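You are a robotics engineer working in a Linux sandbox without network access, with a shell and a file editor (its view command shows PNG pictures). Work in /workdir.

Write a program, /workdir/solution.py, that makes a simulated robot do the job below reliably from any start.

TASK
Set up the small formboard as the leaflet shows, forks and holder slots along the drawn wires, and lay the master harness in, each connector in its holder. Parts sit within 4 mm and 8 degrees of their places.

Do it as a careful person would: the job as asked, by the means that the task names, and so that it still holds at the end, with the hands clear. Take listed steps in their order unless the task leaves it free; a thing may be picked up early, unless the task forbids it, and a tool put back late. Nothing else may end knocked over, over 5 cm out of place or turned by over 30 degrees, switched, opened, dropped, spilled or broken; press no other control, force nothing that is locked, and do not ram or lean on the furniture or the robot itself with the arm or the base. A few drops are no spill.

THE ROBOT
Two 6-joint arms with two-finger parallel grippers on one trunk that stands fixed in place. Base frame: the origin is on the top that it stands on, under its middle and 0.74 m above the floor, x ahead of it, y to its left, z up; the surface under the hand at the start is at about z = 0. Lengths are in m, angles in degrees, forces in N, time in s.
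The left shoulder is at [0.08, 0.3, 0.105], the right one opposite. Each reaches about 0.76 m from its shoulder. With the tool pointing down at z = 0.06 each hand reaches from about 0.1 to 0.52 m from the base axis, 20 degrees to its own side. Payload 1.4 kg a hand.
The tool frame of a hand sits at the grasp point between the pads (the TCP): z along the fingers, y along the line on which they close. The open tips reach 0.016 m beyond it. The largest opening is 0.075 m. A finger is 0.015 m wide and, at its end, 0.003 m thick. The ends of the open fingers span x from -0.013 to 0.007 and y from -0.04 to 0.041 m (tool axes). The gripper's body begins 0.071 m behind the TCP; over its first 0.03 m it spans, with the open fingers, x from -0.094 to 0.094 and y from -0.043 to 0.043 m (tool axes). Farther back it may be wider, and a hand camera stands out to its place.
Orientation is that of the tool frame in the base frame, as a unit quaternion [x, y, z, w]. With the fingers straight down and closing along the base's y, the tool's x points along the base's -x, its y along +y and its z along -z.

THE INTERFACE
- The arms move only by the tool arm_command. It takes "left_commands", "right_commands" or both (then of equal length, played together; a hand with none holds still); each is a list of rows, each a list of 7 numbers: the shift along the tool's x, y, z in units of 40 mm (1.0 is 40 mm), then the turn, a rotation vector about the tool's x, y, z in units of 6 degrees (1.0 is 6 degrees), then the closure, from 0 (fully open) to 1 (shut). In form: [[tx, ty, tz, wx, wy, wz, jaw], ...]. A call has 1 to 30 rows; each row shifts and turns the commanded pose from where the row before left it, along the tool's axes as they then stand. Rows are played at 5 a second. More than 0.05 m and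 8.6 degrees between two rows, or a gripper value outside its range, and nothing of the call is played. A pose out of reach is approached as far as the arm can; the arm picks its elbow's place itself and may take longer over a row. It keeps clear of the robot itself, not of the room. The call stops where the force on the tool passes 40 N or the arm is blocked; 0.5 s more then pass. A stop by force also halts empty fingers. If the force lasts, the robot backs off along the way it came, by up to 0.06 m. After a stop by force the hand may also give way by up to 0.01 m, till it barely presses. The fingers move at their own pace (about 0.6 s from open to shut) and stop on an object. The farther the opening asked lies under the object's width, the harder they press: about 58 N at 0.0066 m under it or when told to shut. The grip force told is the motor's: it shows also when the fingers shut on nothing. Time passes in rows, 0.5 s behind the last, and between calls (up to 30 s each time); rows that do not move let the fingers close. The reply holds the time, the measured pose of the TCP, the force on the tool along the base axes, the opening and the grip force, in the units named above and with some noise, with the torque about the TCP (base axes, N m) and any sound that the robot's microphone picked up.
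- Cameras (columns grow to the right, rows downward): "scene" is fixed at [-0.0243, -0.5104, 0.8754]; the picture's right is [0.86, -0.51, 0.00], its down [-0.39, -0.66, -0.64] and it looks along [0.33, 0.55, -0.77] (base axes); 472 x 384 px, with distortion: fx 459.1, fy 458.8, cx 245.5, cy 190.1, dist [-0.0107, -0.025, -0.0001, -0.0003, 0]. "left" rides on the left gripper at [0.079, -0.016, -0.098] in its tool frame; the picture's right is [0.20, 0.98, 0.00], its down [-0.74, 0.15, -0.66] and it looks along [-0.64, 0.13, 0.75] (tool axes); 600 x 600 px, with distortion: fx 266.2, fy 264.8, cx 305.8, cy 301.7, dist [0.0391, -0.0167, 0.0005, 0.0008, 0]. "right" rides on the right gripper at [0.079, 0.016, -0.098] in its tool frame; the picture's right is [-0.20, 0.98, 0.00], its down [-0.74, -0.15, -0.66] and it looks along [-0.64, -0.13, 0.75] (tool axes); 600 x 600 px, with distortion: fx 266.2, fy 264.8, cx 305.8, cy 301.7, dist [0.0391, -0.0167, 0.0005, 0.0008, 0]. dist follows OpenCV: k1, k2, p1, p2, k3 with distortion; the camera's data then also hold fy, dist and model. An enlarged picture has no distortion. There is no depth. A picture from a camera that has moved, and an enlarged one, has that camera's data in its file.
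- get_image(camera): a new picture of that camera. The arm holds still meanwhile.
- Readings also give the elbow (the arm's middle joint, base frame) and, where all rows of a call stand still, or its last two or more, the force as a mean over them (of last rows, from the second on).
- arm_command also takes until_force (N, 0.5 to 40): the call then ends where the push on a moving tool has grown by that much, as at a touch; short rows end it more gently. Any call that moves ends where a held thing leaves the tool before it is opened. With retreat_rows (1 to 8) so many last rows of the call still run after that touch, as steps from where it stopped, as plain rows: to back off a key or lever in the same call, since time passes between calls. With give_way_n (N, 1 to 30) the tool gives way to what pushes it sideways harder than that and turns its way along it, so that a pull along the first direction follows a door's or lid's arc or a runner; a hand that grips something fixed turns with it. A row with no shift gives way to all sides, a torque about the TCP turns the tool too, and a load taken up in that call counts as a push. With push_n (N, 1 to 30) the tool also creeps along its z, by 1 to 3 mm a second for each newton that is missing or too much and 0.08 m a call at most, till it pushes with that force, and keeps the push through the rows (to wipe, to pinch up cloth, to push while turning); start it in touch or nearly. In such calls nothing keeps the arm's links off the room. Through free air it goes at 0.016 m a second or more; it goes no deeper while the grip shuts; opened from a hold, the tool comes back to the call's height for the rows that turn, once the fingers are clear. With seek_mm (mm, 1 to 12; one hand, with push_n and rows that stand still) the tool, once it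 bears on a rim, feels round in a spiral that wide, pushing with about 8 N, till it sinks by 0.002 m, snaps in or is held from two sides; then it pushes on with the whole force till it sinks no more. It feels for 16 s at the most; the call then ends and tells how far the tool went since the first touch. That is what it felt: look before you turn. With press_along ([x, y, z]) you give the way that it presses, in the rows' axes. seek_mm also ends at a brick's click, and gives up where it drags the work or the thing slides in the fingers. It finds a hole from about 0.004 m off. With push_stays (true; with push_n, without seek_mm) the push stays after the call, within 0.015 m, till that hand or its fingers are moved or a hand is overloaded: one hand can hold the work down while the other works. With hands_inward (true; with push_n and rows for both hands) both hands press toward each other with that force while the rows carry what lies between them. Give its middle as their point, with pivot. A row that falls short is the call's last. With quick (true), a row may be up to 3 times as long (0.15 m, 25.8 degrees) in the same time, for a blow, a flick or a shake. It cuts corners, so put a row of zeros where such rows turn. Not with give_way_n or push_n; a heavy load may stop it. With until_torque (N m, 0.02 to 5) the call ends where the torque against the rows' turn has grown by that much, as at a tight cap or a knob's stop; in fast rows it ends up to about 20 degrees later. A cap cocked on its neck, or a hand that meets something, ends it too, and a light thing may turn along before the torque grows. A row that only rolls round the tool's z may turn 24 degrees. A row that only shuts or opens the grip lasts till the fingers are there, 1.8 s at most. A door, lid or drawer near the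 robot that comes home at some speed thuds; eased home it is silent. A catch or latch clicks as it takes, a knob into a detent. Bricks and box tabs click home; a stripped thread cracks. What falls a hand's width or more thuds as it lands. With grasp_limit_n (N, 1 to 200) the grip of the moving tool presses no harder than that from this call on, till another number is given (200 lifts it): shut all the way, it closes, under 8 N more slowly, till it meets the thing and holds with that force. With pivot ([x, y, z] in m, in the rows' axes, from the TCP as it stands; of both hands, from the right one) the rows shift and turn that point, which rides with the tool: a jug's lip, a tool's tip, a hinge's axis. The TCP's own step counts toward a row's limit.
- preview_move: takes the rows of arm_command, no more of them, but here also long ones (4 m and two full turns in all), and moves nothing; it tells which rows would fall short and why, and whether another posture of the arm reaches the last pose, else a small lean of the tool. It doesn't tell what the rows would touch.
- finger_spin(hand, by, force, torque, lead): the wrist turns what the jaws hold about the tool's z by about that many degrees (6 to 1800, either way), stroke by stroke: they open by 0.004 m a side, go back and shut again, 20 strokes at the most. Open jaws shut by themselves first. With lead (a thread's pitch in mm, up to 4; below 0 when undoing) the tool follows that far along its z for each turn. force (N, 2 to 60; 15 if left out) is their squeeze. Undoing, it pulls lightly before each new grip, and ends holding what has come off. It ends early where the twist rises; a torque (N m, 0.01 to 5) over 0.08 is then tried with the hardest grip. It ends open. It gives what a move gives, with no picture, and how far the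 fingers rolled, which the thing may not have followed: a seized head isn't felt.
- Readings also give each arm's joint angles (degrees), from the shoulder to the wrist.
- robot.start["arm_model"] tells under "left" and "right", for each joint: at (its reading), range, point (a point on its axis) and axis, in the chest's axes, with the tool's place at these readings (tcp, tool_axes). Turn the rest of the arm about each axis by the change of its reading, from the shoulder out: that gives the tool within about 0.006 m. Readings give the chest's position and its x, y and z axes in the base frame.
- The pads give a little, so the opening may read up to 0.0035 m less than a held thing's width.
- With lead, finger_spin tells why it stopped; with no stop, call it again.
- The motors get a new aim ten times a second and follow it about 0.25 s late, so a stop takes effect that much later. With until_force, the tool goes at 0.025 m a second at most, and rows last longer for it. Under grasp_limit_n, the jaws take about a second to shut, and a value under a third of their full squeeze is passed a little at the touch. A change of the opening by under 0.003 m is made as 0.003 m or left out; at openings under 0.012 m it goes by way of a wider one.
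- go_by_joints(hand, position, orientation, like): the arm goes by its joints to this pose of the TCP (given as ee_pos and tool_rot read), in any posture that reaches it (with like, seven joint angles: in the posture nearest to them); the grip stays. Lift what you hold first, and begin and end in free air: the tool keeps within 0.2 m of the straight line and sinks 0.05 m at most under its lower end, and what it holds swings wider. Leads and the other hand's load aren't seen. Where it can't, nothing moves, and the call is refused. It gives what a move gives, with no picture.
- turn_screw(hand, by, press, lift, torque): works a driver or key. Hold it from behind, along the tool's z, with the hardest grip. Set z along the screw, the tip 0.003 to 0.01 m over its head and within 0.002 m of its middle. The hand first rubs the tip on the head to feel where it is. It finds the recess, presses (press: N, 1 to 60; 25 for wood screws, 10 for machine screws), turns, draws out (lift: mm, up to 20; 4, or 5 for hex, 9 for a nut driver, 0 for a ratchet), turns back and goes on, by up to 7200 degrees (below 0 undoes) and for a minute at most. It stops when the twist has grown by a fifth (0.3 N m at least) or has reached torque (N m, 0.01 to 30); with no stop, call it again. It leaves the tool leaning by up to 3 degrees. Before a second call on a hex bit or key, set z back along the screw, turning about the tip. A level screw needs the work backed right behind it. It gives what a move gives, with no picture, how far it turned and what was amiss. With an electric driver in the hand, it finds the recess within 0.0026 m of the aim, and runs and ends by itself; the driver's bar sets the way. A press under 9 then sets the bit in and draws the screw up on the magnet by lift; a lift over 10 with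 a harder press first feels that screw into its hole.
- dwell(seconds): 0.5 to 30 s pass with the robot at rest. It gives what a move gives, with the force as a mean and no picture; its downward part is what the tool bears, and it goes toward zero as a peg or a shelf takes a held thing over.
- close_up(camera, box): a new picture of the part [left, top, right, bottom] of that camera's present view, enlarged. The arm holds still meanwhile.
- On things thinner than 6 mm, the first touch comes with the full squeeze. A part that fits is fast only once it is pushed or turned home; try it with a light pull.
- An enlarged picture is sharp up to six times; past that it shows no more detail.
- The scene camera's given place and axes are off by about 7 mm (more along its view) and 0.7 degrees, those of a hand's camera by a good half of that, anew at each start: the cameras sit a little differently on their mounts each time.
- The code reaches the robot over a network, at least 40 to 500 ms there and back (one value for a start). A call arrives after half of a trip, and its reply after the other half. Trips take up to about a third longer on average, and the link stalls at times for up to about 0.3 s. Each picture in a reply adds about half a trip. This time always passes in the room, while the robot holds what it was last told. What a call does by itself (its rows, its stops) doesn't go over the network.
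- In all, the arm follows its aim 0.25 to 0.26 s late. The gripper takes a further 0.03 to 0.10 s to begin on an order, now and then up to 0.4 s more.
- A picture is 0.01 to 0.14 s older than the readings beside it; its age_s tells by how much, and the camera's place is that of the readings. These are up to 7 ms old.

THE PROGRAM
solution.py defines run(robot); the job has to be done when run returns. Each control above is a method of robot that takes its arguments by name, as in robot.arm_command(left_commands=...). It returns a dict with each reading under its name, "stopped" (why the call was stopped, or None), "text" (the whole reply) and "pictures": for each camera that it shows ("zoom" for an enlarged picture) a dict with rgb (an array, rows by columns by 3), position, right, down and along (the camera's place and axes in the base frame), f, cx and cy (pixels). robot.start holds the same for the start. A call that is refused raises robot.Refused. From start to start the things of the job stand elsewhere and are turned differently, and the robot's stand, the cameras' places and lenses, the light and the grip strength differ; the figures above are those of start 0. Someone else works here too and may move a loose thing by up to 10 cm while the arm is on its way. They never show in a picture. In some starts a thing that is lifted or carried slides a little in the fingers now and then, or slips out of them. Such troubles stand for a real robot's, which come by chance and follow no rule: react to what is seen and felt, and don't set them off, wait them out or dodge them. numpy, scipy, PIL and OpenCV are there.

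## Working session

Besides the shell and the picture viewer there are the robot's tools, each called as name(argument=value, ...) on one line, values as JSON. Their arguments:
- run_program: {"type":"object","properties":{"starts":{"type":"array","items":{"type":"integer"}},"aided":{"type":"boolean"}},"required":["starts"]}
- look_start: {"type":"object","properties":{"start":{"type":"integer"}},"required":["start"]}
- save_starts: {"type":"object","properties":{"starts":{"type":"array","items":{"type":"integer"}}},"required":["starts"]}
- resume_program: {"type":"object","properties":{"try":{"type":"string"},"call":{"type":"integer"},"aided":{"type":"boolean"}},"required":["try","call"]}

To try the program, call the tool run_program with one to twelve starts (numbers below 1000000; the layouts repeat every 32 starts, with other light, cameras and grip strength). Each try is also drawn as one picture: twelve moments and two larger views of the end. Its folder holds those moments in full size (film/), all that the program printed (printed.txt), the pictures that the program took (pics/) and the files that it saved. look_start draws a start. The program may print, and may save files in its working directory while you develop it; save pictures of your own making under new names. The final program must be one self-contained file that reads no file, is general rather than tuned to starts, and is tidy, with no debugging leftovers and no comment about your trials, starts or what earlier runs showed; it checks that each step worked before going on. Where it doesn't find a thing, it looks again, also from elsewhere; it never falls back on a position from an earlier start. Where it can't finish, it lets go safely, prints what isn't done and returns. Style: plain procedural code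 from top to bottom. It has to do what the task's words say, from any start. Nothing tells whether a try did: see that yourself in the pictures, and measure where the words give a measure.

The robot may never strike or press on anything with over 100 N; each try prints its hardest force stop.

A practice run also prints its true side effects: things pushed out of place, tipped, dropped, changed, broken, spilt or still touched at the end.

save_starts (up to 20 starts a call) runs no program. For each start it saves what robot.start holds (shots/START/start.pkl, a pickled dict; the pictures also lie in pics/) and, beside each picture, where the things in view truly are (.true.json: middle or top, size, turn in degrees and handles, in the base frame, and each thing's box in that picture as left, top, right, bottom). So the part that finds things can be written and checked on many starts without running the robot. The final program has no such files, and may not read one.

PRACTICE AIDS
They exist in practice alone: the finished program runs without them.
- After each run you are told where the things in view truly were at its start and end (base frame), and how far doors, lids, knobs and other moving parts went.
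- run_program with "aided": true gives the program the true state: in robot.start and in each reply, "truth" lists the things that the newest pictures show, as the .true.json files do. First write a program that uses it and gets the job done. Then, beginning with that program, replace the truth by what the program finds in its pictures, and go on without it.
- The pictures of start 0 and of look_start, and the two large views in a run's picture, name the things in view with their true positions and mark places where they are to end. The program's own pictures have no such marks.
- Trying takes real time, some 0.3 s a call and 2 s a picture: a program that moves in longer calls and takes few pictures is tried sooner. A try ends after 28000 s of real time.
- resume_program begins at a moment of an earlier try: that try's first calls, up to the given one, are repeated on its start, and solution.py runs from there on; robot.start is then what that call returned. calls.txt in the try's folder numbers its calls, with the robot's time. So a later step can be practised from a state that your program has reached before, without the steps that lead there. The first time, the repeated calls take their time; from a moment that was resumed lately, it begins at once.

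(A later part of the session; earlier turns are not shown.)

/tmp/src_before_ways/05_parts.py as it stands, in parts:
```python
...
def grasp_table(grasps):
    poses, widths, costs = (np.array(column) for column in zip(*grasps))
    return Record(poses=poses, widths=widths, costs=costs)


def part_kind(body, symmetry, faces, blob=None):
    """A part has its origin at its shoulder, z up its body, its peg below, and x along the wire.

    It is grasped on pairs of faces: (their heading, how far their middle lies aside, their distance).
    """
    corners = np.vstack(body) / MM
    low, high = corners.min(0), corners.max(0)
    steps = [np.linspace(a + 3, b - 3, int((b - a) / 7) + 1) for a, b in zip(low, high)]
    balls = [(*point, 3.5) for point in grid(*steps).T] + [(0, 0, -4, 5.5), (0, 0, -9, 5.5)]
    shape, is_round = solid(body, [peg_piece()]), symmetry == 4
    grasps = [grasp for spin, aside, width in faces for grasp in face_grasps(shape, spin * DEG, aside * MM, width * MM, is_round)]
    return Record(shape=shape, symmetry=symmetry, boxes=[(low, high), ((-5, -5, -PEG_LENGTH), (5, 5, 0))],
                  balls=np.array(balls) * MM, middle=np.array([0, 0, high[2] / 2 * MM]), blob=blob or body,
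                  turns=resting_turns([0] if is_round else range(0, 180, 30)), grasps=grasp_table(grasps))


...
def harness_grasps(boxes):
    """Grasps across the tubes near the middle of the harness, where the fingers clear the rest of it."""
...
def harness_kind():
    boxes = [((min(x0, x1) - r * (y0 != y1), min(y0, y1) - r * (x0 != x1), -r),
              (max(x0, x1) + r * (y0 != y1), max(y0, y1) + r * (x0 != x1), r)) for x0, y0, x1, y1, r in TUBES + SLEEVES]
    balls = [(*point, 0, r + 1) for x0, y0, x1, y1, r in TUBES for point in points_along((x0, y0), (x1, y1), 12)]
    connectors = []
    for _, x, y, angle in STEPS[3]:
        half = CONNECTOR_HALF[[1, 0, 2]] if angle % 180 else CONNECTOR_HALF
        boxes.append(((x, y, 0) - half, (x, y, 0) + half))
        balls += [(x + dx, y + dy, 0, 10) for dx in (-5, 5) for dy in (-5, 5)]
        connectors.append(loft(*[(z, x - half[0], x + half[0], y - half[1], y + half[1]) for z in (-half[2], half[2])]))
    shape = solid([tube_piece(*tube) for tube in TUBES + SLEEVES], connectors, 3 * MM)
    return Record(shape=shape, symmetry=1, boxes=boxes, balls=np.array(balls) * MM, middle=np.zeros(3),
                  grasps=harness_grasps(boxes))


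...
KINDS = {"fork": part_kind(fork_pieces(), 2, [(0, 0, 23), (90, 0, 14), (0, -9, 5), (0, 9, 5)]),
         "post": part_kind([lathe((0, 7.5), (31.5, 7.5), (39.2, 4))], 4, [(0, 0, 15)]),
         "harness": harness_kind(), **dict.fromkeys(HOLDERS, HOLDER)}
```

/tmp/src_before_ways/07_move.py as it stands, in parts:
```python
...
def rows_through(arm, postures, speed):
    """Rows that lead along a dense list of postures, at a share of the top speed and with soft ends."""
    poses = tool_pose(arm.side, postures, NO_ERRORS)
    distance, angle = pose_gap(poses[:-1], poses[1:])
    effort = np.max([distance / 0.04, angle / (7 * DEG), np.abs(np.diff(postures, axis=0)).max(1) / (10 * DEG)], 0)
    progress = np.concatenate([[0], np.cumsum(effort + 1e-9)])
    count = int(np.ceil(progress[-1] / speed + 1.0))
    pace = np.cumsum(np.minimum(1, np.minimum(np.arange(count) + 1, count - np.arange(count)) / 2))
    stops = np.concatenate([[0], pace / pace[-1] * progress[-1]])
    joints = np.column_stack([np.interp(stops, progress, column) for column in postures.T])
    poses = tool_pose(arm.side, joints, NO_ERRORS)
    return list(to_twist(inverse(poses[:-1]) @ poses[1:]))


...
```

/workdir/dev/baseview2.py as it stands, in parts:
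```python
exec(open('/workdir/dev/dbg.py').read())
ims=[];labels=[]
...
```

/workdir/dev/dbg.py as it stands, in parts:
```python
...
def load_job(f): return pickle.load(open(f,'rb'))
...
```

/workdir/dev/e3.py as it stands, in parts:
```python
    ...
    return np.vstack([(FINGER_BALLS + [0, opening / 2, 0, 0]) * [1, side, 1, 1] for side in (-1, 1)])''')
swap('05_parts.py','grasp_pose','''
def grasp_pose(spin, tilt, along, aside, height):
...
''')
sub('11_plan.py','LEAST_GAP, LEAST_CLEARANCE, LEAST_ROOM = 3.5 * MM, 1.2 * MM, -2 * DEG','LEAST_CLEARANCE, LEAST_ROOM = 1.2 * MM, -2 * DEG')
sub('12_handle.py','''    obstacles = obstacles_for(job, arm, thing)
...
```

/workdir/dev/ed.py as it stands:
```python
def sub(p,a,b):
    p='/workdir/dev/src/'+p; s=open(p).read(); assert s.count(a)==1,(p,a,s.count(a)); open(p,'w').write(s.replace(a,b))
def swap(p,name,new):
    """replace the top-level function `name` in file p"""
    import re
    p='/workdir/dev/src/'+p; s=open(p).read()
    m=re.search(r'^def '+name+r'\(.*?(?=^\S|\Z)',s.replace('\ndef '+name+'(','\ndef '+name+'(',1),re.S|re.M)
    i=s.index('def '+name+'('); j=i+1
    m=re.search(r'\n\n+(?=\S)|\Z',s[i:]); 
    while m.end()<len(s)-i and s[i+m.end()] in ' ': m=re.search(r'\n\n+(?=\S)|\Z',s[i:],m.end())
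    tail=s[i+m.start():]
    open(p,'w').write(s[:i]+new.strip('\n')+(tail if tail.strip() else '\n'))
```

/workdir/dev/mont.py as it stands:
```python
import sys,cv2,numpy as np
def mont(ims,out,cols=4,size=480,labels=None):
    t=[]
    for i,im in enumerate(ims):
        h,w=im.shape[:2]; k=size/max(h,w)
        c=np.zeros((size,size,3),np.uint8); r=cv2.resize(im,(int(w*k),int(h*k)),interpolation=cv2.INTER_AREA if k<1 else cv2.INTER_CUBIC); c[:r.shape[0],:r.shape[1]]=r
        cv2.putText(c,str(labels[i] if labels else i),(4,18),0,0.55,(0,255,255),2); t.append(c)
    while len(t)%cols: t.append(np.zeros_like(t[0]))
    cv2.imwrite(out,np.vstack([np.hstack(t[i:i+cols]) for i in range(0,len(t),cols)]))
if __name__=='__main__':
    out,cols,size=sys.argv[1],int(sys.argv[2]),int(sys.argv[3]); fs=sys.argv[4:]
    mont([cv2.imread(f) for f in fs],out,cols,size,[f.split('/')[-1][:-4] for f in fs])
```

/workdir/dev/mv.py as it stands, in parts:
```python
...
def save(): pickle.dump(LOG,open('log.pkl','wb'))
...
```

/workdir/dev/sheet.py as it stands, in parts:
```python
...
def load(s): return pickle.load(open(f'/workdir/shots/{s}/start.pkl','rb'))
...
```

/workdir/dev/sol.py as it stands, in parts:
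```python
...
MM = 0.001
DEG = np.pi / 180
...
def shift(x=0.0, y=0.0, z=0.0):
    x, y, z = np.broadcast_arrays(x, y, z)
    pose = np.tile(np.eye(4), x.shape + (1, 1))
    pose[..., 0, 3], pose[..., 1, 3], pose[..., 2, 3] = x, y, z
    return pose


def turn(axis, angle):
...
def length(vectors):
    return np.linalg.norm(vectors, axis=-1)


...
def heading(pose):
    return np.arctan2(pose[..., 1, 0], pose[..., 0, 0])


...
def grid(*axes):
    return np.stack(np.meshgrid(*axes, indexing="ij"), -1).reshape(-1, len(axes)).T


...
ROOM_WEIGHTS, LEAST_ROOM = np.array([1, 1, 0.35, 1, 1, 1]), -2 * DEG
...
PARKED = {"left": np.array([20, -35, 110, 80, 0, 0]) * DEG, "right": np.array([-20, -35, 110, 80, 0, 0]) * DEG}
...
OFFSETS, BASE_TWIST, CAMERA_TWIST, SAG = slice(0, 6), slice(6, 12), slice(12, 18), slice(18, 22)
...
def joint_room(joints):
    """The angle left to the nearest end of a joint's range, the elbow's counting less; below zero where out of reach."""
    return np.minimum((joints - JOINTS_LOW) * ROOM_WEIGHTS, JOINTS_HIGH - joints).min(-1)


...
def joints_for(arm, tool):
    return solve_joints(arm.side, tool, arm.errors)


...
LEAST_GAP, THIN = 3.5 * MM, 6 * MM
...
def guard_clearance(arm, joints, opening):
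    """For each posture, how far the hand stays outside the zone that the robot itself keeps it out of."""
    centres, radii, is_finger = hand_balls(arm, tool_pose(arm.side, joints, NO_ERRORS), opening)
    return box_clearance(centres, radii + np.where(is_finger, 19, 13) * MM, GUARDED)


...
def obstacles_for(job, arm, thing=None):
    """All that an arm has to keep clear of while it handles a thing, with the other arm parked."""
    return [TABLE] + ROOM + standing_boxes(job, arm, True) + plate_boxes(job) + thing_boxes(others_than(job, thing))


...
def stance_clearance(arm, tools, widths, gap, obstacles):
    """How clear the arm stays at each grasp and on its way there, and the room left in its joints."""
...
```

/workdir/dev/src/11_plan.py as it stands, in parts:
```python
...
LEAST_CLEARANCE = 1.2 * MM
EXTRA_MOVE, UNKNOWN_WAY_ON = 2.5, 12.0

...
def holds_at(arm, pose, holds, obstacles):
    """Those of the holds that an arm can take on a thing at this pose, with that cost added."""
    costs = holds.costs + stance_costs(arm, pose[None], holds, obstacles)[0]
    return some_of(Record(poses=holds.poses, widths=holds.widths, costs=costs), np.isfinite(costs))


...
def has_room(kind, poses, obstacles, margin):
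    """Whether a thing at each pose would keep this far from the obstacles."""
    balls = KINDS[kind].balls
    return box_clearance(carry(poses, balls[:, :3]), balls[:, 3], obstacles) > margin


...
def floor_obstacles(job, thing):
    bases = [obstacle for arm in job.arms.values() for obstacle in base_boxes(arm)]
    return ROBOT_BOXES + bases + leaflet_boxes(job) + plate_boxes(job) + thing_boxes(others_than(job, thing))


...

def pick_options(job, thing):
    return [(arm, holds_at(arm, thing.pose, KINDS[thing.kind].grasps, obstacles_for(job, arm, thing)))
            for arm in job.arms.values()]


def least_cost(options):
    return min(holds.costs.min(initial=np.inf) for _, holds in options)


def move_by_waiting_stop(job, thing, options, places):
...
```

run_program(starts=[17], aided=true)

```text
start 17: the program ran to its end; ended at 60 s after 44 calls; force stops 0; side effects: none; picture: runs/019_start17/film.png
truly, at the start (base frame, m): routing fork middle [0.114, -0.097, 0.027], turned 44.0 degrees; routing fork middle [0.384, -0.245, 0.027], turned 75.0 degrees; routing fork middle [0.468, 0.058, 0.027], turned -78.0 degrees; routing fork middle [0.188, 0.165, 0.027], turned 143.0 degrees; routing fork middle [0.653, -0.073, 0.027], turned 154.0 degrees; routing fork middle [0.234, -0.254, 0.027], turned 79.0 degrees; corner post middle [0.319, -0.281, 0.027], turned -113.0 degrees; corner post middle [0.25, -0.326, 0.027], turned -160.0 degrees; connector holder middle [0.13, -0.245, 0.02], turned -79.0 degrees; connector holder middle [0.117, 0.029, 0.02], turned -39.0 degrees; connector holder middle [0.271, -0.03, 0.017], turned -90.0 degrees; connector holder middle [0.448, -0.03, 0.017], turned 91.0 degrees; connector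 holder middle [0.578, -0.137, 0.02], turned -62.0 degrees; master harness middle [0.278, 0.576, 0.009], turned -13.0 degrees; fixture block middle [0.35, -0.135, 0.011], turned -90.0 degrees; leaflet middle [0.623, 0.178, 0.133], turned -84.0 degrees
truly, at the end (base frame, m): routing fork middle [0.114, -0.097, 0.027], turned 44.0 degrees; routing fork middle [0.384, -0.245, 0.027], turned 75.0 degrees; routing fork middle [0.468, 0.058, 0.027], turned -78.0 degrees; routing fork middle [0.188, 0.165, 0.027], turned 143.0 degrees; routing fork middle [0.653, -0.073, 0.027], turned 154.0 degrees; routing fork middle [0.234, -0.254, 0.027], turned 79.0 degrees; corner post middle [0.319, -0.281, 0.027], turned -113.0 degrees; corner post middle [0.25, -0.326, 0.027], turned -160.0 degrees; connector holder middle [0.13, -0.245, 0.02], turned -79.0 degrees; connector holder middle [0.117, 0.029, 0.02], turned -39.0 degrees; connector holder middle [0.271, -0.03, 0.017], turned -90.0 degrees; connector holder middle [0.448, -0.03, 0.017], turned 91.0 degrees; connector holder middle [0.578, -0.137, 0.02], turned -62.0 degrees; master harness middle [0.278, 0.576, 0.009], turned -13.0 degrees; leaflet middle [0.623, 0.178, 0.133], turned -84.0 degrees; fixture block middle [0.35, -0.135, 0.011], turned -90.0 degrees
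go [-10.  47.  50.  37. -45. -36.] 1 None [0.6, -0.3, -0.4, -0.2, -0.3, 0.2]
    px [[0.0, -0.0], [0.0, -0.0], [0.0, -0.0], [-0.0, -0.0]] read deg [np.float64(0.01), np.float64(0.01), np.float64(0.0), np.float64(0.0)]
go [-10.  55.  34.  45. -45. -36.] 1 None [-2.1, -0.7, -3.7, 0.3, -0.1, 0.2]
    px [[-0.4, 4.5], [-0.0, 0.1], [-0.0, 0.1], [0.0, 0.0]] read deg [np.float64(0.32), np.float64(0.02), np.float64(0.01), np.float64(0.01)]
go [-10.  58.  28.  48. -45. -36.] 1 BLOCKED [12.5, 2.8, 4.2, -1.0, 2.1, 2.8]
    px [[-0.8, 1.2], [-1.7, 10.6], [-2.1, 16.3], [-1.3, 8.4]] read deg [np.float64(1.4), np.float64(1.17), np.float64(0.28), np.float64(0.05)]
go [-10.  61.  22.  51. -45. -36.] 1 None [16.4, 5.4, 4.1, -1.1, 1.9, 2.5]
    px [[-3.1, 18.5], [-4.0, 28.4], [-3.2, 19.3], [-1.0, 9.0]] read deg [np.float64(1.48), np.float64(0.44), np.float64(0.09), np.float64(0.03)]
go [-10.  58.  28.  48. -45. -36.] 0.3 None [-5.7, -2.2, -1.6, 0.5, -0.4, -0.4]
    px [[-0.0, 0.1], [-0.1, 0.1], [-0.0, 0.1], [-0.0, 0.0]] read deg [np.float64(0.02), np.float64(0.02), np.float64(0.01), np.float64(0.01)]
go [-10.  61.  22.  51. -45. -36.] 0.3 None [-10.8, -4.4, -2.7, 1.1, -1.2, -1.0]
    px [[-0.3, 2.1], [0.0, 0.1], [0.1, -0.0], [0.0, -0.0]] read deg [np.float64(0.42), np.float64(0.02), np.float64(0.0), np.float64(0.0)]
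```

```bash
cd /workdir/dev && python3 - <<'E'
from ed import *
sub('07_move.py','''    progress = np.concatenate([[0], np.cumsum(effort + 1e-9)])
''','''    effort = np.maximum(effort, np.abs(np.diff(postures[:, 2])) * speed / elbow_pace(postures[1:, 2]))
    effort *= np.maximum(speed / np.interp(postures[1:, 2], STRETCHED, [0.2, 1.0]), 1)
    progress = np.concatenate([[0], np.cumsum(effort + 1e-9)])
''') if False else None
E
cat > spots.py <<'E'
exec(open('/workdir/dev/dbg.py').read())
P=[];L=[]
for d in sorted(glob.glob('/workdir/shots/*'),key=lambda s:int(s.split('/')[-1])):
    seen={}
    for f in glob.glob(d+'/**/*.true.json',recursive=True):
        t=json.load(open(f)); t=t if isinstance(t,list) else t.get('things',t)
        for e in t: seen[(e['name'],tuple(e['centre']))]=e
    lf=[e for e in seen.values() if e['name']=='leaflet']; bl=[e for e in seen.values() if 'block' in e['name']]
    L.append((d.split('/')[-1],lf and (lf[0]['centre'][:2],lf[0]['yaw']),bl and bl[0]['centre'][:2]))
    for e in seen.values():
        if e['name'] in('routing fork','corner post','connector holder'): P.append((*e['centre'],e.get('tilt',0),int(d.split('/')[-1]),bl[0]['centre'][1] if bl else np.nan,lf[0]['centre'][1] if lf else np.nan))
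P=np.array(P); np.save('spots.npy',P); print(len(P)); print(L)
im=np.full((1000,1000,3),255,np.uint8); px=lambda x,y:(int(500-y*1200),int(950-x*1200))
for x in np.arange(0,0.8,0.1): cv2.line(im,px(x,-1),px(x,1),(220,)*3); cv2.putText(im,f'{x:.1f}',px(x,0.41),0,0.5,(0,0,0))
for y in np.arange(-0.4,0.41,0.1): cv2.line(im,px(-1,y),px(1,y),(220,)*3); cv2.putText(im,f'{y:.1f}',px(-0.02,y),0,0.5,(0,0,0))
for x,y,z,t,s,b,l in P: cv2.circle(im,px(x,y),4,(0,0,255) if t>20 else (0,160,0) if b<-0.16 else (255,0,0) if b<-0.11 else (0,0,0),-1)
for y in (-0.3,0.3): cv2.circle(im,px(0.06,y),40,(0,0,0))
cv2.imwrite('v/m.png',im)
E
python3 spots.py
```

```text
431
[('0', [], [0.35, -0.135]), ('1', [], [0.35, -0.135]), ('2', [], [0.35, -0.135]), ('3', ([0.629, 0.2], -90.0), [0.35, -0.135]), ('4', [], [0.35, -0.135]), ('5', [], [0.35, -0.135]), ('6', [], [0.35, -0.135]), ('7', [], [0.35, -0.185]), ('8', [], [0.35, -0.135]), ('9', [], [0.35, -0.135]), ('10', [], [0.35, -0.335]), ('11', ([0.629, 0.23], -90.0), [0.35, -0.135]), ('12', [], [0.35, -0.135]), ('13', ([0.636, 0.192], -92.0), [0.35, -0.135]), ('14', ([0.633, 0.12], -89.0), [0.35, -0.235]), ('15', ([0.629, 0.2], -90.0), [0.35, -0.135]), ('16', ([0.635, 0.238], -90.0), [0.35, -0.185]), ('17', ([0.623, 0.178], -84.0), [0.35, -0.135]), ('18', ([0.629, 0.05], -90.0), [0.35, -0.285]), ('19', ([0.629, 0.2], -90.0), [0.35, -0.135]), ('20', [], [0.35, -0.135]), ('21', ([0.629, 0.126], -90.0), [0.35, -0.135]), ('22', ([0.631, 0.096], -88.0), [0.35, -0.235]), ('23', ([0.59, 0.168], -90.0), [0.3, -0.135]), ('24', [], [0.35, -0.135]), ('25', ([0.624, 0.291], -89.0), [0.35, -0.135]), ('26', [], [0.35, -0.185]), ('27', [], [0.35, -0.135]), ('28', [], [0.35, -0.135]), ('29', ([0.636, 0.227], -92.0), [0.35, -0.135]), ('30', [], [0.35, -0.135]), ('31',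 ([0.645, 0.079], -89.0), [0.35, -0.235])]
```

View /workdir/dev/v/m.png

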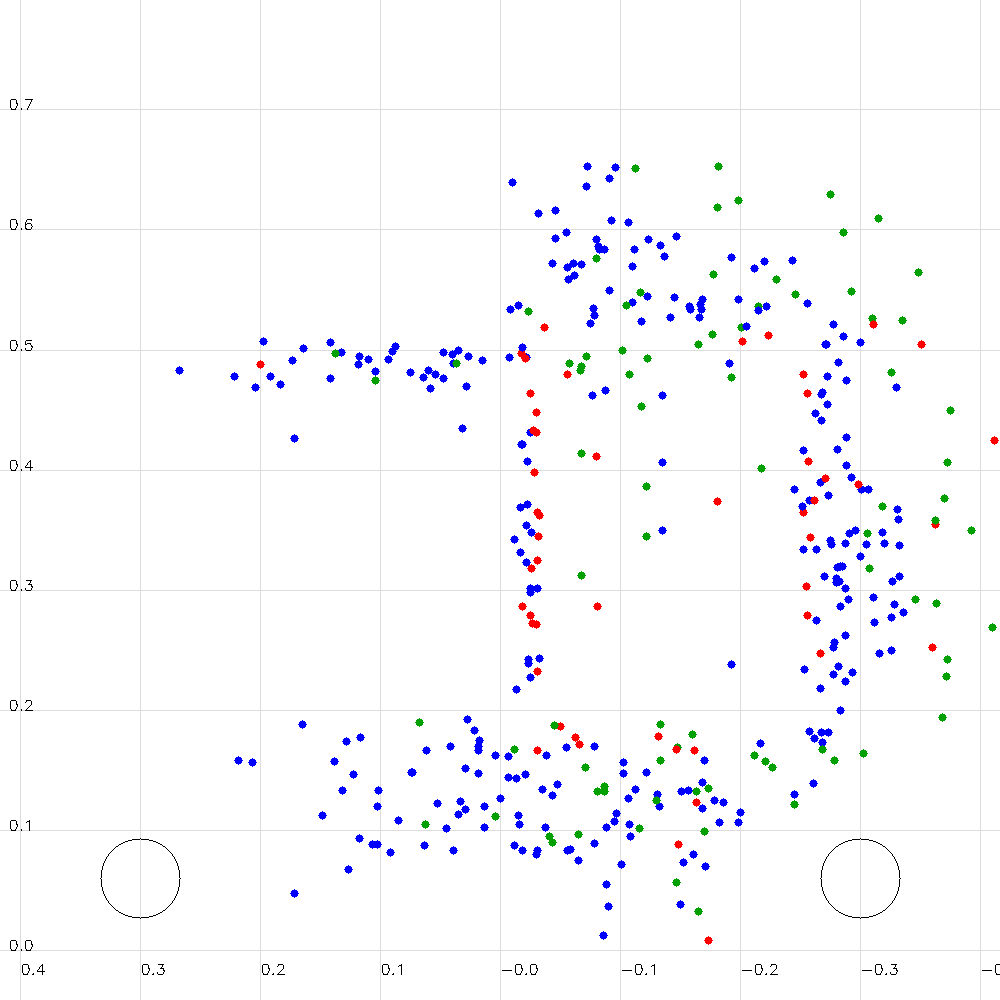

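```bash
cd /workdir/dev && python3 - <<'E'
from ed import *
sub('07_move.py','''    """Rows that lead along a dense list of postures, at a share of the top speed and with soft ends."""
''','''    """Rows that lead along a dense list of postures, at a share of the top speed and with soft ends.

    A nearly stretched arm starts to swing when it is hurried, so it goes slowly.
    """
''')
sub('07_move.py','''    progress = np.concatenate([[0], np.cumsum(effort + 1e-9)])
    count = int(np.ceil(progress[-1] / speed + 1.0))
''','''    speeds = np.minimum(speed, np.interp(postures[1:, 2], [28 * DEG, 50 * DEG], [0.22, 1.0]))
    progress = np.concatenate([[0], np.cumsum(effort / speeds + 1e-9)])
    count = int(np.ceil(progress[-1] + 1.0))
''')
sub('05_parts.py','''def part_kind(''','''def askew_grasps(grasps, corners):
    """Grasps that meet the faces at an angle, for a part that can't be reached squarely."""
    return grasp_table([(turned @ pose, 2 * np.abs(corners @ (turned @ pose)[:3, 1]).max(), cost + 4 + abs(skew) / 15)
                        for skew in (-30, -15, 15, 30) for turned in [turn(Z, skew * DEG)]
                        for pose, width, cost in grasps if width > THIN and cost < 2.2])


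def part_kind(''')
sub('05_parts.py','''range(0, 180, 30)), grasps=grasp_table(grasps))''','''range(0, 180, 30)), grasps=grasp_table(grasps),
                  askew=None if is_round else askew_grasps(grasps, corners * MM))''')
sub('05_parts.py','''                  grasps=harness_grasps(boxes))''','''                  grasps=harness_grasps(boxes), askew=None)''')
swap('11_plan.py','pick_options','''
def pick_options(job, thing):
    """For each arm, the holds that it can take on a thing; where all are poor, those that are askew too."""
    kind, options = KINDS[thing.kind], []
    for grasps in filter(None, [kind.grasps, kind.askew]):
        if not options or least_cost(options) > POOR_HOLD and thing.pose[2, 2] > 0.99:
            options += [(arm, holds_at(arm, thing.pose, grasps, obstacles_for(job, arm, thing))) for arm in job.arms.values()]
    return options
''')
sub('11_plan.py','EXTRA_MOVE, UNKNOWN_WAY_ON = 2.5, 12.0','EXTRA_MOVE, POOR_HOLD, UNKNOWN_WAY_ON = 2.5, 8.0, 12.0')
E
python3 build.py; cat > feas.py <<'E'
"""feas.py N : jitter the hard parts of all layouts, random yaw; how often is there no (good) hold, without neighbours"""
import sys; args=sys.argv[1:]
exec(open('/workdir/dev/dbg.py').read())
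print({k:(len(v.grasps.costs),v.askew and len(v.askew.costs)) for k,v in KINDS.items() if k in('fork','red','post')})
jobs={}
for f in sorted(glob.glob('/workdir/runs/01[3-9]_*/job.pkl')):
    s=int(f.split('start')[1].split('/')[0])%32; j=load_job(f); j.pictures=[]; j.sightings=[]; jobs[s]=j
rng=np.random.default_rng(int(args[1]) if len(args)>1 else 0); out=[]
hard=[]
for s,j in jobs.items():
    for th in j.things:
        if th.kind=='harness': continue
        p=th.pose[:3,3]
        if th.pose[2,2]>0.99 and p[2]<0.016 and (p[0]>0.57 or min(length(p[:2]-[0.06,y]) for y in(-0.3,0.3))<0.14 or length(p[:2])<0.11 or (p[0]>0.455 and p[1]>j.leaflet[1,3]-0.26)): hard.append((s,p))
print(len(jobs),'layouts',len(hard),'hard spots')
for i in range(int(args[0])):
    s,p=hard[i%len(hard)]; job=jobs[s]; kind=rng.choice(['fork','post','red'],p=[.5,1/7,5/14])
    for arm in job.arms.values(): arm.joints=PARKED[arm.side]; arm.setbacks=[]
    for _ in range(50):
        pose=shift(*(p+np.r_[rng.uniform(-.015,.015,2),0]))@turn(Z,rng.uniform(0,2*np.pi)); th=Record(kind=str(kind),pose=pose,moves=0); job.things=[th]
        if has_room(th.kind,pose[None],floor_obstacles(job,th),0.004)[0]: break
    op=pick_options(job,th); plain=least_cost(op[:2]); best=least_cost(op); out.append((s,*pose[:2,3],plain,best))
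    if best>8: print(s,kind,pose[:2,3].round(3),round(heading(pose)/DEG),'leaflet',job.leaflet[:2,3].round(3),'plain',round(plain,1),'best',round(best,1),flush=True)
out=np.array(out); n=len(out)/len(hard)*len(jobs)
print('per layout: plain none',np.isinf(out[:,3]).sum()/n,'plain>8',(out[:,3]>8).sum()/n,'| none',np.isinf(out[:,4]).sum()/n,'>8',(out[:,4]>8).sum()/n,'>12',(out[:,4]>12).sum()/n)
E
time python3 feas.py 360
```

```text
{'fork': (8714, 9424), 'post': (16272, None), 'red': (2976, 4136)}
21 layouts 94 hard spots
16 red [ 0.122 -0.241] 108 leaflet [0.537 0.237] plain inf best 74.4
16 fork [ 0.139 -0.313] -119 leaflet [0.537 0.237] plain inf best 11.2
17 fork [ 0.67  -0.048] -24 leaflet [0.539 0.178] plain inf best 8.5
22 red [ 0.129 -0.265] 25 leaflet [0.537 0.091] plain inf best inf
7 fork [ 0.152 -0.296] -92 leaflet [0.549 0.151] plain 9.0 best 9.0
16 red [ 0.119 -0.231] -133 leaflet [0.537 0.237] plain 9.0 best 9.0
17 red [ 0.041 -0.161] 149 leaflet [0.539 0.178] plain 26.7 best 20.1
18 red [ 0.637 -0.19 ] 106 leaflet [0.534 0.06 ] plain inf best 9.2
23 red [ 0.086 -0.183] 3 leaflet [0.496 0.176] plain 65.8 best 20.0
16 red [ 0.138 -0.297] -84 leaflet [0.537 0.237] plain inf best 13.8
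17 red [ 0.672 -0.054] 162 leaflet [0.539 0.178] plain inf best 11.3
18 red [ 0.633 -0.177] -152 leaflet [0.534 0.06 ] plain inf best 8.2
22 fork [ 0.128 -0.258] -176 leaflet [0.537 0.091] plain 10.2 best 10.2
16 fork [ 0.119 -0.253] 122 leaflet [0.537 0.237] plain inf best inf
17 red [ 0.058 -0.155] -164 leaflet [0.539 0.178] plain 8.7 best 8.3
23 post [ 0.073 -0.183] 115 leaflet [0.496 0.176] plain 11.3 best 11.3
24 red [ 0.102 -0.191] -112 leaflet [0.521 0.198] plain 48.5 best 8.0
7 fork [ 0.142 -0.29 ] -6 leaflet [0.549 0.151] plain 30.5 best 10.9
7 red [ 0.082 -0.185] -116 leaflet [0.549 0.151] plain 10.6 best 10.6
per layout: plain none 0.1119047619047619 plain>8 0.24867724867724866 | none 0.024867724867724865 >8 0.23624338624338623 >12 0.0746031746031746
real	3m48.723s
user	3m44.351s
sys	0m1.061s
```

```bash
cd /workdir/dev && cat > e5.py <<'E'
exec(open('/workdir/dev/dbg.py').read())
rng=np.random.default_rng(0)
for run,p in (('016_start22',(0.129,-0.265)),('017_start16',(0.119,-0.253)),('017_start16',(0.122,-0.241))):
    job=load_job(f'/workdir/runs/{run}/job.pkl'); job.things=[]
    for arm in job.arms.values(): arm.joints=PARKED[arm.side]
    print(run,p,'base',(job.arms['right'].errors[BASE_TWIST][:2]*1000).round())
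    for z,w in((0.032,0.04),(0.047,0.022),(0.047,0.008)):
      for arm in job.arms.values():
        yaw,tilt,roll=grid(np.arange(0,360,7.5),np.arange(-70,71,10),np.array([-25,-12,0,12,25]))*DEG
        T=shift(*p,z)@turn(Z,yaw)@turn(Y,np.pi-tilt)@turn(X,roll)@shift(z=-0.008); ok=joint_room(joints_for(arm,T))>LEAST_ROOM
        T,yaw,tilt,roll=T[ok],yaw[ok],tilt[ok],roll[ok]; W=np.full(len(T),w)
        c,room=stance_clearance(arm,T,W,LEAST_GAP,obstacles_for(job,arm)); g=guard_clearance(arm,joints_for(arm,T),W+0.007); ok=(c>0.0012)&(g>0)
        print('  ',z,w,arm.side,ok.sum(),'flat yaws',sorted(set((yaw[ok&(roll==0)]/DEG).round().astype(int).tolist())),'rolled',sorted(set((yaw[ok&(roll!=0)]/DEG).round().astype(int).tolist())))
E
python3 e5.py
```

```text
016_start22 (0.129, -0.265) base [-4. -1.]
   0.032 0.04 left 0 flat yaws [] rolled []
   0.032 0.04 right 34 flat yaws [338, 345] rolled [0, 7, 15, 315, 322, 330, 338, 345, 352]
   0.047 0.022 left 2 flat yaws [] rolled [7, 15]
   0.047 0.022 right 124 flat yaws [322, 330, 338, 345] rolled [0, 7, 15, 22, 52, 60, 68, 75, 82, 90, 98, 105, 112, 285, 292, 300, 308, 315, 322, 330, 338, 345, 352]
   0.047 0.008 left 15 flat yaws [] rolled [7, 15, 22, 30, 225, 248, 255, 262, 270, 278, 285, 292, 300]
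   0.047 0.008 right 184 flat yaws [300, 308, 315, 322, 330, 338, 345] rolled [0, 7, 15, 22, 52, 60, 68, 75, 82, 90, 98, 105, 112, 120, 128, 135, 270, 278, 285, 292, 300, 308, 315, 322, 330, 338, 345, 352]
017_start16 (0.119, -0.253) base [5. 5.]
   0.032 0.04 left 0 flat yaws [] rolled []
   0.032 0.04 right 4 flat yaws [] rolled [0, 7, 352]
   0.047 0.022 left 0 flat yaws [] rolled []
   0.047 0.022 right 19 flat yaws [] rolled [0, 7, 330, 338, 345, 352]
   0.047 0.008 left 0 flat yaws [] rolled []
   0.047 0.008 right 31 flat yaws [] rolled [0, 7, 15, 82, 322, 330, 338, 345, 352]
017_start16 (0.122, -0.241) base [5. 5.]
   0.032 0.04 left 1 flat yaws [] rolled [15]
   0.032 0.04 right 23 flat yaws [0, 352] rolled [0, 7, 15, 330, 338, 345, 352]
   0.047 0.022 left 6 flat yaws [240] rolled [22, 218, 232, 248, 262]
   0.047 0.022 right 62 flat yaws [0, 345, 352] rolled [0, 7, 15, 22, 82, 90, 135, 322, 330, 338, 345, 352]
   0.047 0.008 left 0 flat yaws [] rolled []
   0.047 0.008 right 135 flat yaws [0, 315, 330, 338, 345, 352] rolled [0, 7, 15, 22, 30, 68, 75, 82, 90, 98, 105, 112, 120, 128, 135, 142, 285, 292, 300, 308, 315, 322, 330, 338, 345, 352]
```

```bash
cd /workdir/dev; wc -l src/*.py; cat build.py; cat src/01_head.py src/02_arm.py
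```

```text
   107 src/01_head.py
   108 src/02_arm.py
   205 src/03_shapes.py
   235 src/04_vision.py
   132 src/05_parts.py
   109 src/06_clear.py
   161 src/07_move.py
   163 src/08_calibrate.py
   207 src/09_survey.py
   221 src/10_inspect.py
   247 src/11_plan.py
   318 src/12_handle.py
   115 src/19_main.py
  2328 total
"""build.py [tail]  -> solution.py (with dev tail if given); always writes dev/sol.py. Lines ending in '# DEV' are dropped for final."""
import glob,sys
src=''.join(open(f).read() for f in sorted(glob.glob('/workdir/dev/src/*.py')))
open('/workdir/dev/sol.py','w').write(src)
if len(sys.argv)>1:
    if sys.argv[1]!='final':
        src+='\n\n'+open('/workdir/dev/rec.py').read()+'\n\n'+open('/workdir/dev/tails/'+sys.argv[1]+'.py').read()
    else:
        src=''.join(l for l in src.splitlines(True) if not l.rstrip().endswith('# DEV'))
    open('/workdir/solution.py','w').write(src)
"""Set up the formboard as its leaflet shows and lay the master harness in.

Both arms first calibrate themselves on the drawing of the board. The hand cameras then find every
part by fitting its shape to the edges in the pictures. A planner picks grasps that clear everything
nearby, by way of a free hole where a part has to be stood up or passed to the other hand. Each part
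is measured again in the fingers before it is put in, and looked at afterwards.

Lengths are in metres and angles in radians; tables of sizes are in millimetres. A pose is a 4 x 4
matrix, and a twist is a shift followed by a rotation vector.
"""
import itertools
from types import SimpleNamespace as Record

import cv2
import numpy as np
from scipy.ndimage import map_coordinates
from scipy.spatial import ConvexHull
from scipy.spatial.transform import Rotation

MM = 0.001
DEG = np.pi / 180
X, Y, Z = 0, 1, 2
UP = np.array([0.0, 0.0, 1.0])


# ---------------------------------------------------------------- poses

def shift(x=0.0, y=0.0, z=0.0):
    x, y, z = np.broadcast_arrays(x, y, z)
    pose = np.tile(np.eye(4), x.shape + (1, 1))
    pose[..., 0, 3], pose[..., 1, 3], pose[..., 2, 3] = x, y, z
    return pose


def turn(axis, angle):
    i, j = (axis + 1) % 3, (axis + 2) % 3
    pose = np.tile(np.eye(4), np.shape(angle) + (1, 1))
    pose[..., i, i] = pose[..., j, j] = np.cos(angle)
    pose[..., j, i] = np.sin(angle)
    pose[..., i, j] = -np.sin(angle)
    return pose


def inverse(pose):
    result = np.array(pose, float)
    result[..., :3, :3] = np.swapaxes(pose[..., :3, :3], -1, -2)
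    result[..., :3, 3] = -np.einsum("...ji,...j->...i", pose[..., :3, :3], pose[..., :3, 3])
    return result


def from_twist(twist):
    twist = np.array(twist, float)
    pose = shift(twist[..., 0], twist[..., 1], twist[..., 2])
    turns = Rotation.from_rotvec(twist[..., 3:].reshape(-1, 3)).as_matrix()
    pose[..., :3, :3] = turns.reshape(twist.shape[:-1] + (3, 3))
    return pose


def to_twist(pose):
    turns = Rotation.from_matrix(pose[..., :3, :3].reshape(-1, 3, 3)).as_rotvec()
    return np.concatenate([pose[..., :3, 3], turns.reshape(pose.shape[:-2] + (3,))], -1)


def twist_map(pose):
    """The matrix that takes a small twist from the axes of this pose to the outer axes."""
    rotation = pose[:3, :3]
    return np.block([[rotation, np.cross(pose[:3, 3], rotation.T).T], [np.zeros((3, 3)), rotation]])


def carry(pose, points):
    return np.asarray(points) @ np.swapaxes(pose[..., :3, :3], -1, -2) + pose[..., None, :3, 3]


def carry_point(pose, point):
    return pose[..., :3, :3] @ np.asarray(point, float) + pose[..., :3, 3]


def length(vectors):
    return np.linalg.norm(vectors, axis=-1)


def unit(vectors):
    return vectors / np.maximum(length(vectors), 1e-12)[..., None]


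def pose_gap(first, second):
    """The distance and the angle between two poses."""
    twist = to_twist(inverse(first) @ second)
    return length(twist[..., :3]), length(twist[..., 3:])


def heading(pose):
    return np.arctan2(pose[..., 1, 0], pose[..., 0, 0])


def spread(distance, angle):
    """The covariance of a pose that is uncertain by this distance and this angle."""
    return np.diag(np.concatenate([np.ones(3) * distance, np.ones(3) * angle]) ** 2)


def grid(*axes):
    return np.stack(np.meshgrid(*axes, indexing="ij"), -1).reshape(-1, len(axes)).T


def points_along(start, end, step):
    count = max(1, int(round(length(np.subtract(end, start)) / step)))
    return start + np.outer((np.arange(count) + 0.5) / count, np.subtract(end, start))


# ---------------------------------------------------------------- the arms

SIDES = ("left", "right")
ARM_BASE = {"left": shift(0.06, 0.3, 0.105), "right": shift(0.06, -0.3, 0.105)}
SHOULDER, UPPER_ARM, FOREARM, WRIST, ELBOW_BEND = 0.02, 0.264, 0.2523, 0.0741, 13.76 * DEG
HAND = shift(0.0439, 0, 0.166)
JOINTS_LOW = np.array([-140, -84, 28, -85, -72, -114]) * DEG
JOINTS_HIGH = np.array([140, 114, 168, 85, 72, 114]) * DEG
ROOM_WEIGHTS, LEAST_ROOM = np.array([1, 1, 0.35, 1, 1, 1]), -2 * DEG
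FULL_OPENING = 0.075
PARKED = {"left": np.array([20, -35, 110, 80, 0, 0]) * DEG, "right": np.array([-20, -35, 110, 80, 0, 0]) * DEG}

# What calibration finds for an arm: joint offsets, twists of its base and its camera, and sag.
OFFSETS, BASE_TWIST, CAMERA_TWIST, SAG = slice(0, 6), slice(6, 12), slice(12, 18), slice(18, 22)
ERROR_SIZES = np.array([3 * DEG] * 6 + [0.03, 0.03, 0.01] + [1.2 * DEG, 1.2 * DEG, 3 * DEG]
                       + [5 * MM] * 3 + [0.5 * DEG] * 3 + [0.1 * DEG, 0.2 * DEG, 0.6 * DEG, 0.8 * DEG])
NO_ERRORS = np.zeros(len(ERROR_SIZES))


def joint_errors(joints, errors):
    """How far the joints truly lie from their readings: an offset, and sag under gravity."""
    upper, fore, tool = np.moveaxis(np.cumsum(joints[..., 1:4], -1), -1, 0)
    wrist = 8.8 * np.sin(tool) * (WRIST + 0.06 * np.cos(joints[..., 4]))
    elbow = wrist + 17.7 * FOREARM * np.sin(fore - ELBOW_BEND)
    shoulder = elbow + 28.4 * UPPER_ARM * np.sin(upper)
    swing = 0.53 * np.sin(joints[..., 4]) * np.cos(tool)
    sag = errors[..., SAG] * np.stack([shoulder, elbow, wrist, swing], -1)
    return errors[..., OFFSETS] + np.pad(sag, [(0, 0)] * (sag.ndim - 1) + [(1, 1)])


def link_poses(side, joints, errors):
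    """The poses of the upper arm, the forearm, the wrist and the tool."""
    q = np.moveaxis(joints + joint_errors(joints, errors), -1, 0)
    base = ARM_BASE[side] @ from_twist(errors[..., BASE_TWIST])
    upper = base @ turn(Z, q[0]) @ shift(SHOULDER) @ turn(Y, q[1])
    fore = upper @ shift(z=UPPER_ARM) @ turn(Y, q[2] - ELBOW_BEND)
    wrist = fore @ shift(z=FOREARM) @ turn(Y, q[3] + ELBOW_BEND)
    return upper, fore, wrist, wrist @ shift(z=WRIST) @ turn(X, q[4]) @ turn(Z, q[5]) @ HAND


def tool_pose(side, joints, errors):
    return link_poses(side, joints, errors)[-1]


def solve_joints(side, tool, errors):
    """The joint readings that bring the tool to this pose; where it is too far, they stretch the arm toward it."""
    hand = inverse(ARM_BASE[side] @ from_twist(errors[BASE_TWIST])) @ tool @ inverse(HAND)
    x, y, z = np.moveaxis(hand[..., :3, 3], -1, 0)
    yaw = np.arctan2(y, x)
    local = turn(Z, -yaw) @ hand
    pitch = np.arctan2(local[..., 0, 2], local[..., 2, 2]) % (2 * np.pi)
    out, up = np.hypot(x, y) - SHOULDER - WRIST * np.sin(pitch), z - WRIST * np.cos(pitch)
    cosine = (out ** 2 + up ** 2 - UPPER_ARM ** 2 - FOREARM ** 2) / (2 * UPPER_ARM * FOREARM)
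    elbow = np.arccos(np.clip(cosine, -1, 1))
    upper = np.arctan2(out, up) - np.arctan2(FOREARM * np.sin(elbow), UPPER_ARM + FOREARM * np.cos(elbow))
    joints = np.stack([yaw, upper, elbow + ELBOW_BEND, pitch - upper - elbow - ELBOW_BEND,
                       np.arcsin(np.clip(-local[..., 1, 2], -1, 1)),
                       np.arctan2(local[..., 1, 0], local[..., 1, 1])], -1)
    return joints - joint_errors(joints - errors[OFFSETS], errors)


def joint_room(joints):
    """The angle left to the nearest end of a joint's range, the elbow's counting less; below zero where out of reach."""
    return np.minimum((joints - JOINTS_LOW) * ROOM_WEIGHTS, JOINTS_HIGH - joints).min(-1)


def within_reach(joints):
    """The nearest postures that the arm can take."""
    low, high = JOINTS_LOW + LEAST_ROOM / ROOM_WEIGHTS, JOINTS_HIGH - LEAST_ROOM
    bend = np.maximum(low[2] - joints[..., 2:3], 0)
    return np.clip(joints + bend * [0, -0.5, 1, -0.5, 0, 0], low, high)


def read_tool(reply, side):
    pose = shift(*reply[side + "_ee_pos"])
    pose[:3, :3] = Rotation.from_quat(reply[side + "_tool_rot"]).as_matrix()
    return pose


def read_camera(picture):
    pose = shift(*picture["position"])
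    axes = np.column_stack([picture["right"], picture["down"], picture["along"]])
    pose[:3, :3] = Rotation.from_matrix(axes).as_matrix()
    return pose


def new_arm(start, side):
    picture = start["pictures"][side]
    return Record(side=side, errors=NO_ERRORS.copy(), opening=start[side + "_width"], load=None,
                  mount=inverse(read_tool(start, side)) @ read_camera(picture),
                  joints=solve_joints(side, read_tool(start, side), NO_ERRORS),
                  lens=Record(f=picture["f"], centre=np.array([picture["cx"], picture["cy"]]),
                              size=picture["rgb"].shape[0]),
                  doubt=np.diag(ERROR_SIZES ** 2), gain=None, calibrated=False, setbacks=[])


def tool_of(arm, joints=None):
    return tool_pose(arm.side, arm.joints if joints is None else joints, arm.errors)


def mount_of(arm):
    return arm.mount @ from_twist(arm.errors[CAMERA_TWIST])


def joints_for(arm, tool):
    return solve_joints(arm.side, tool, arm.errors)
```

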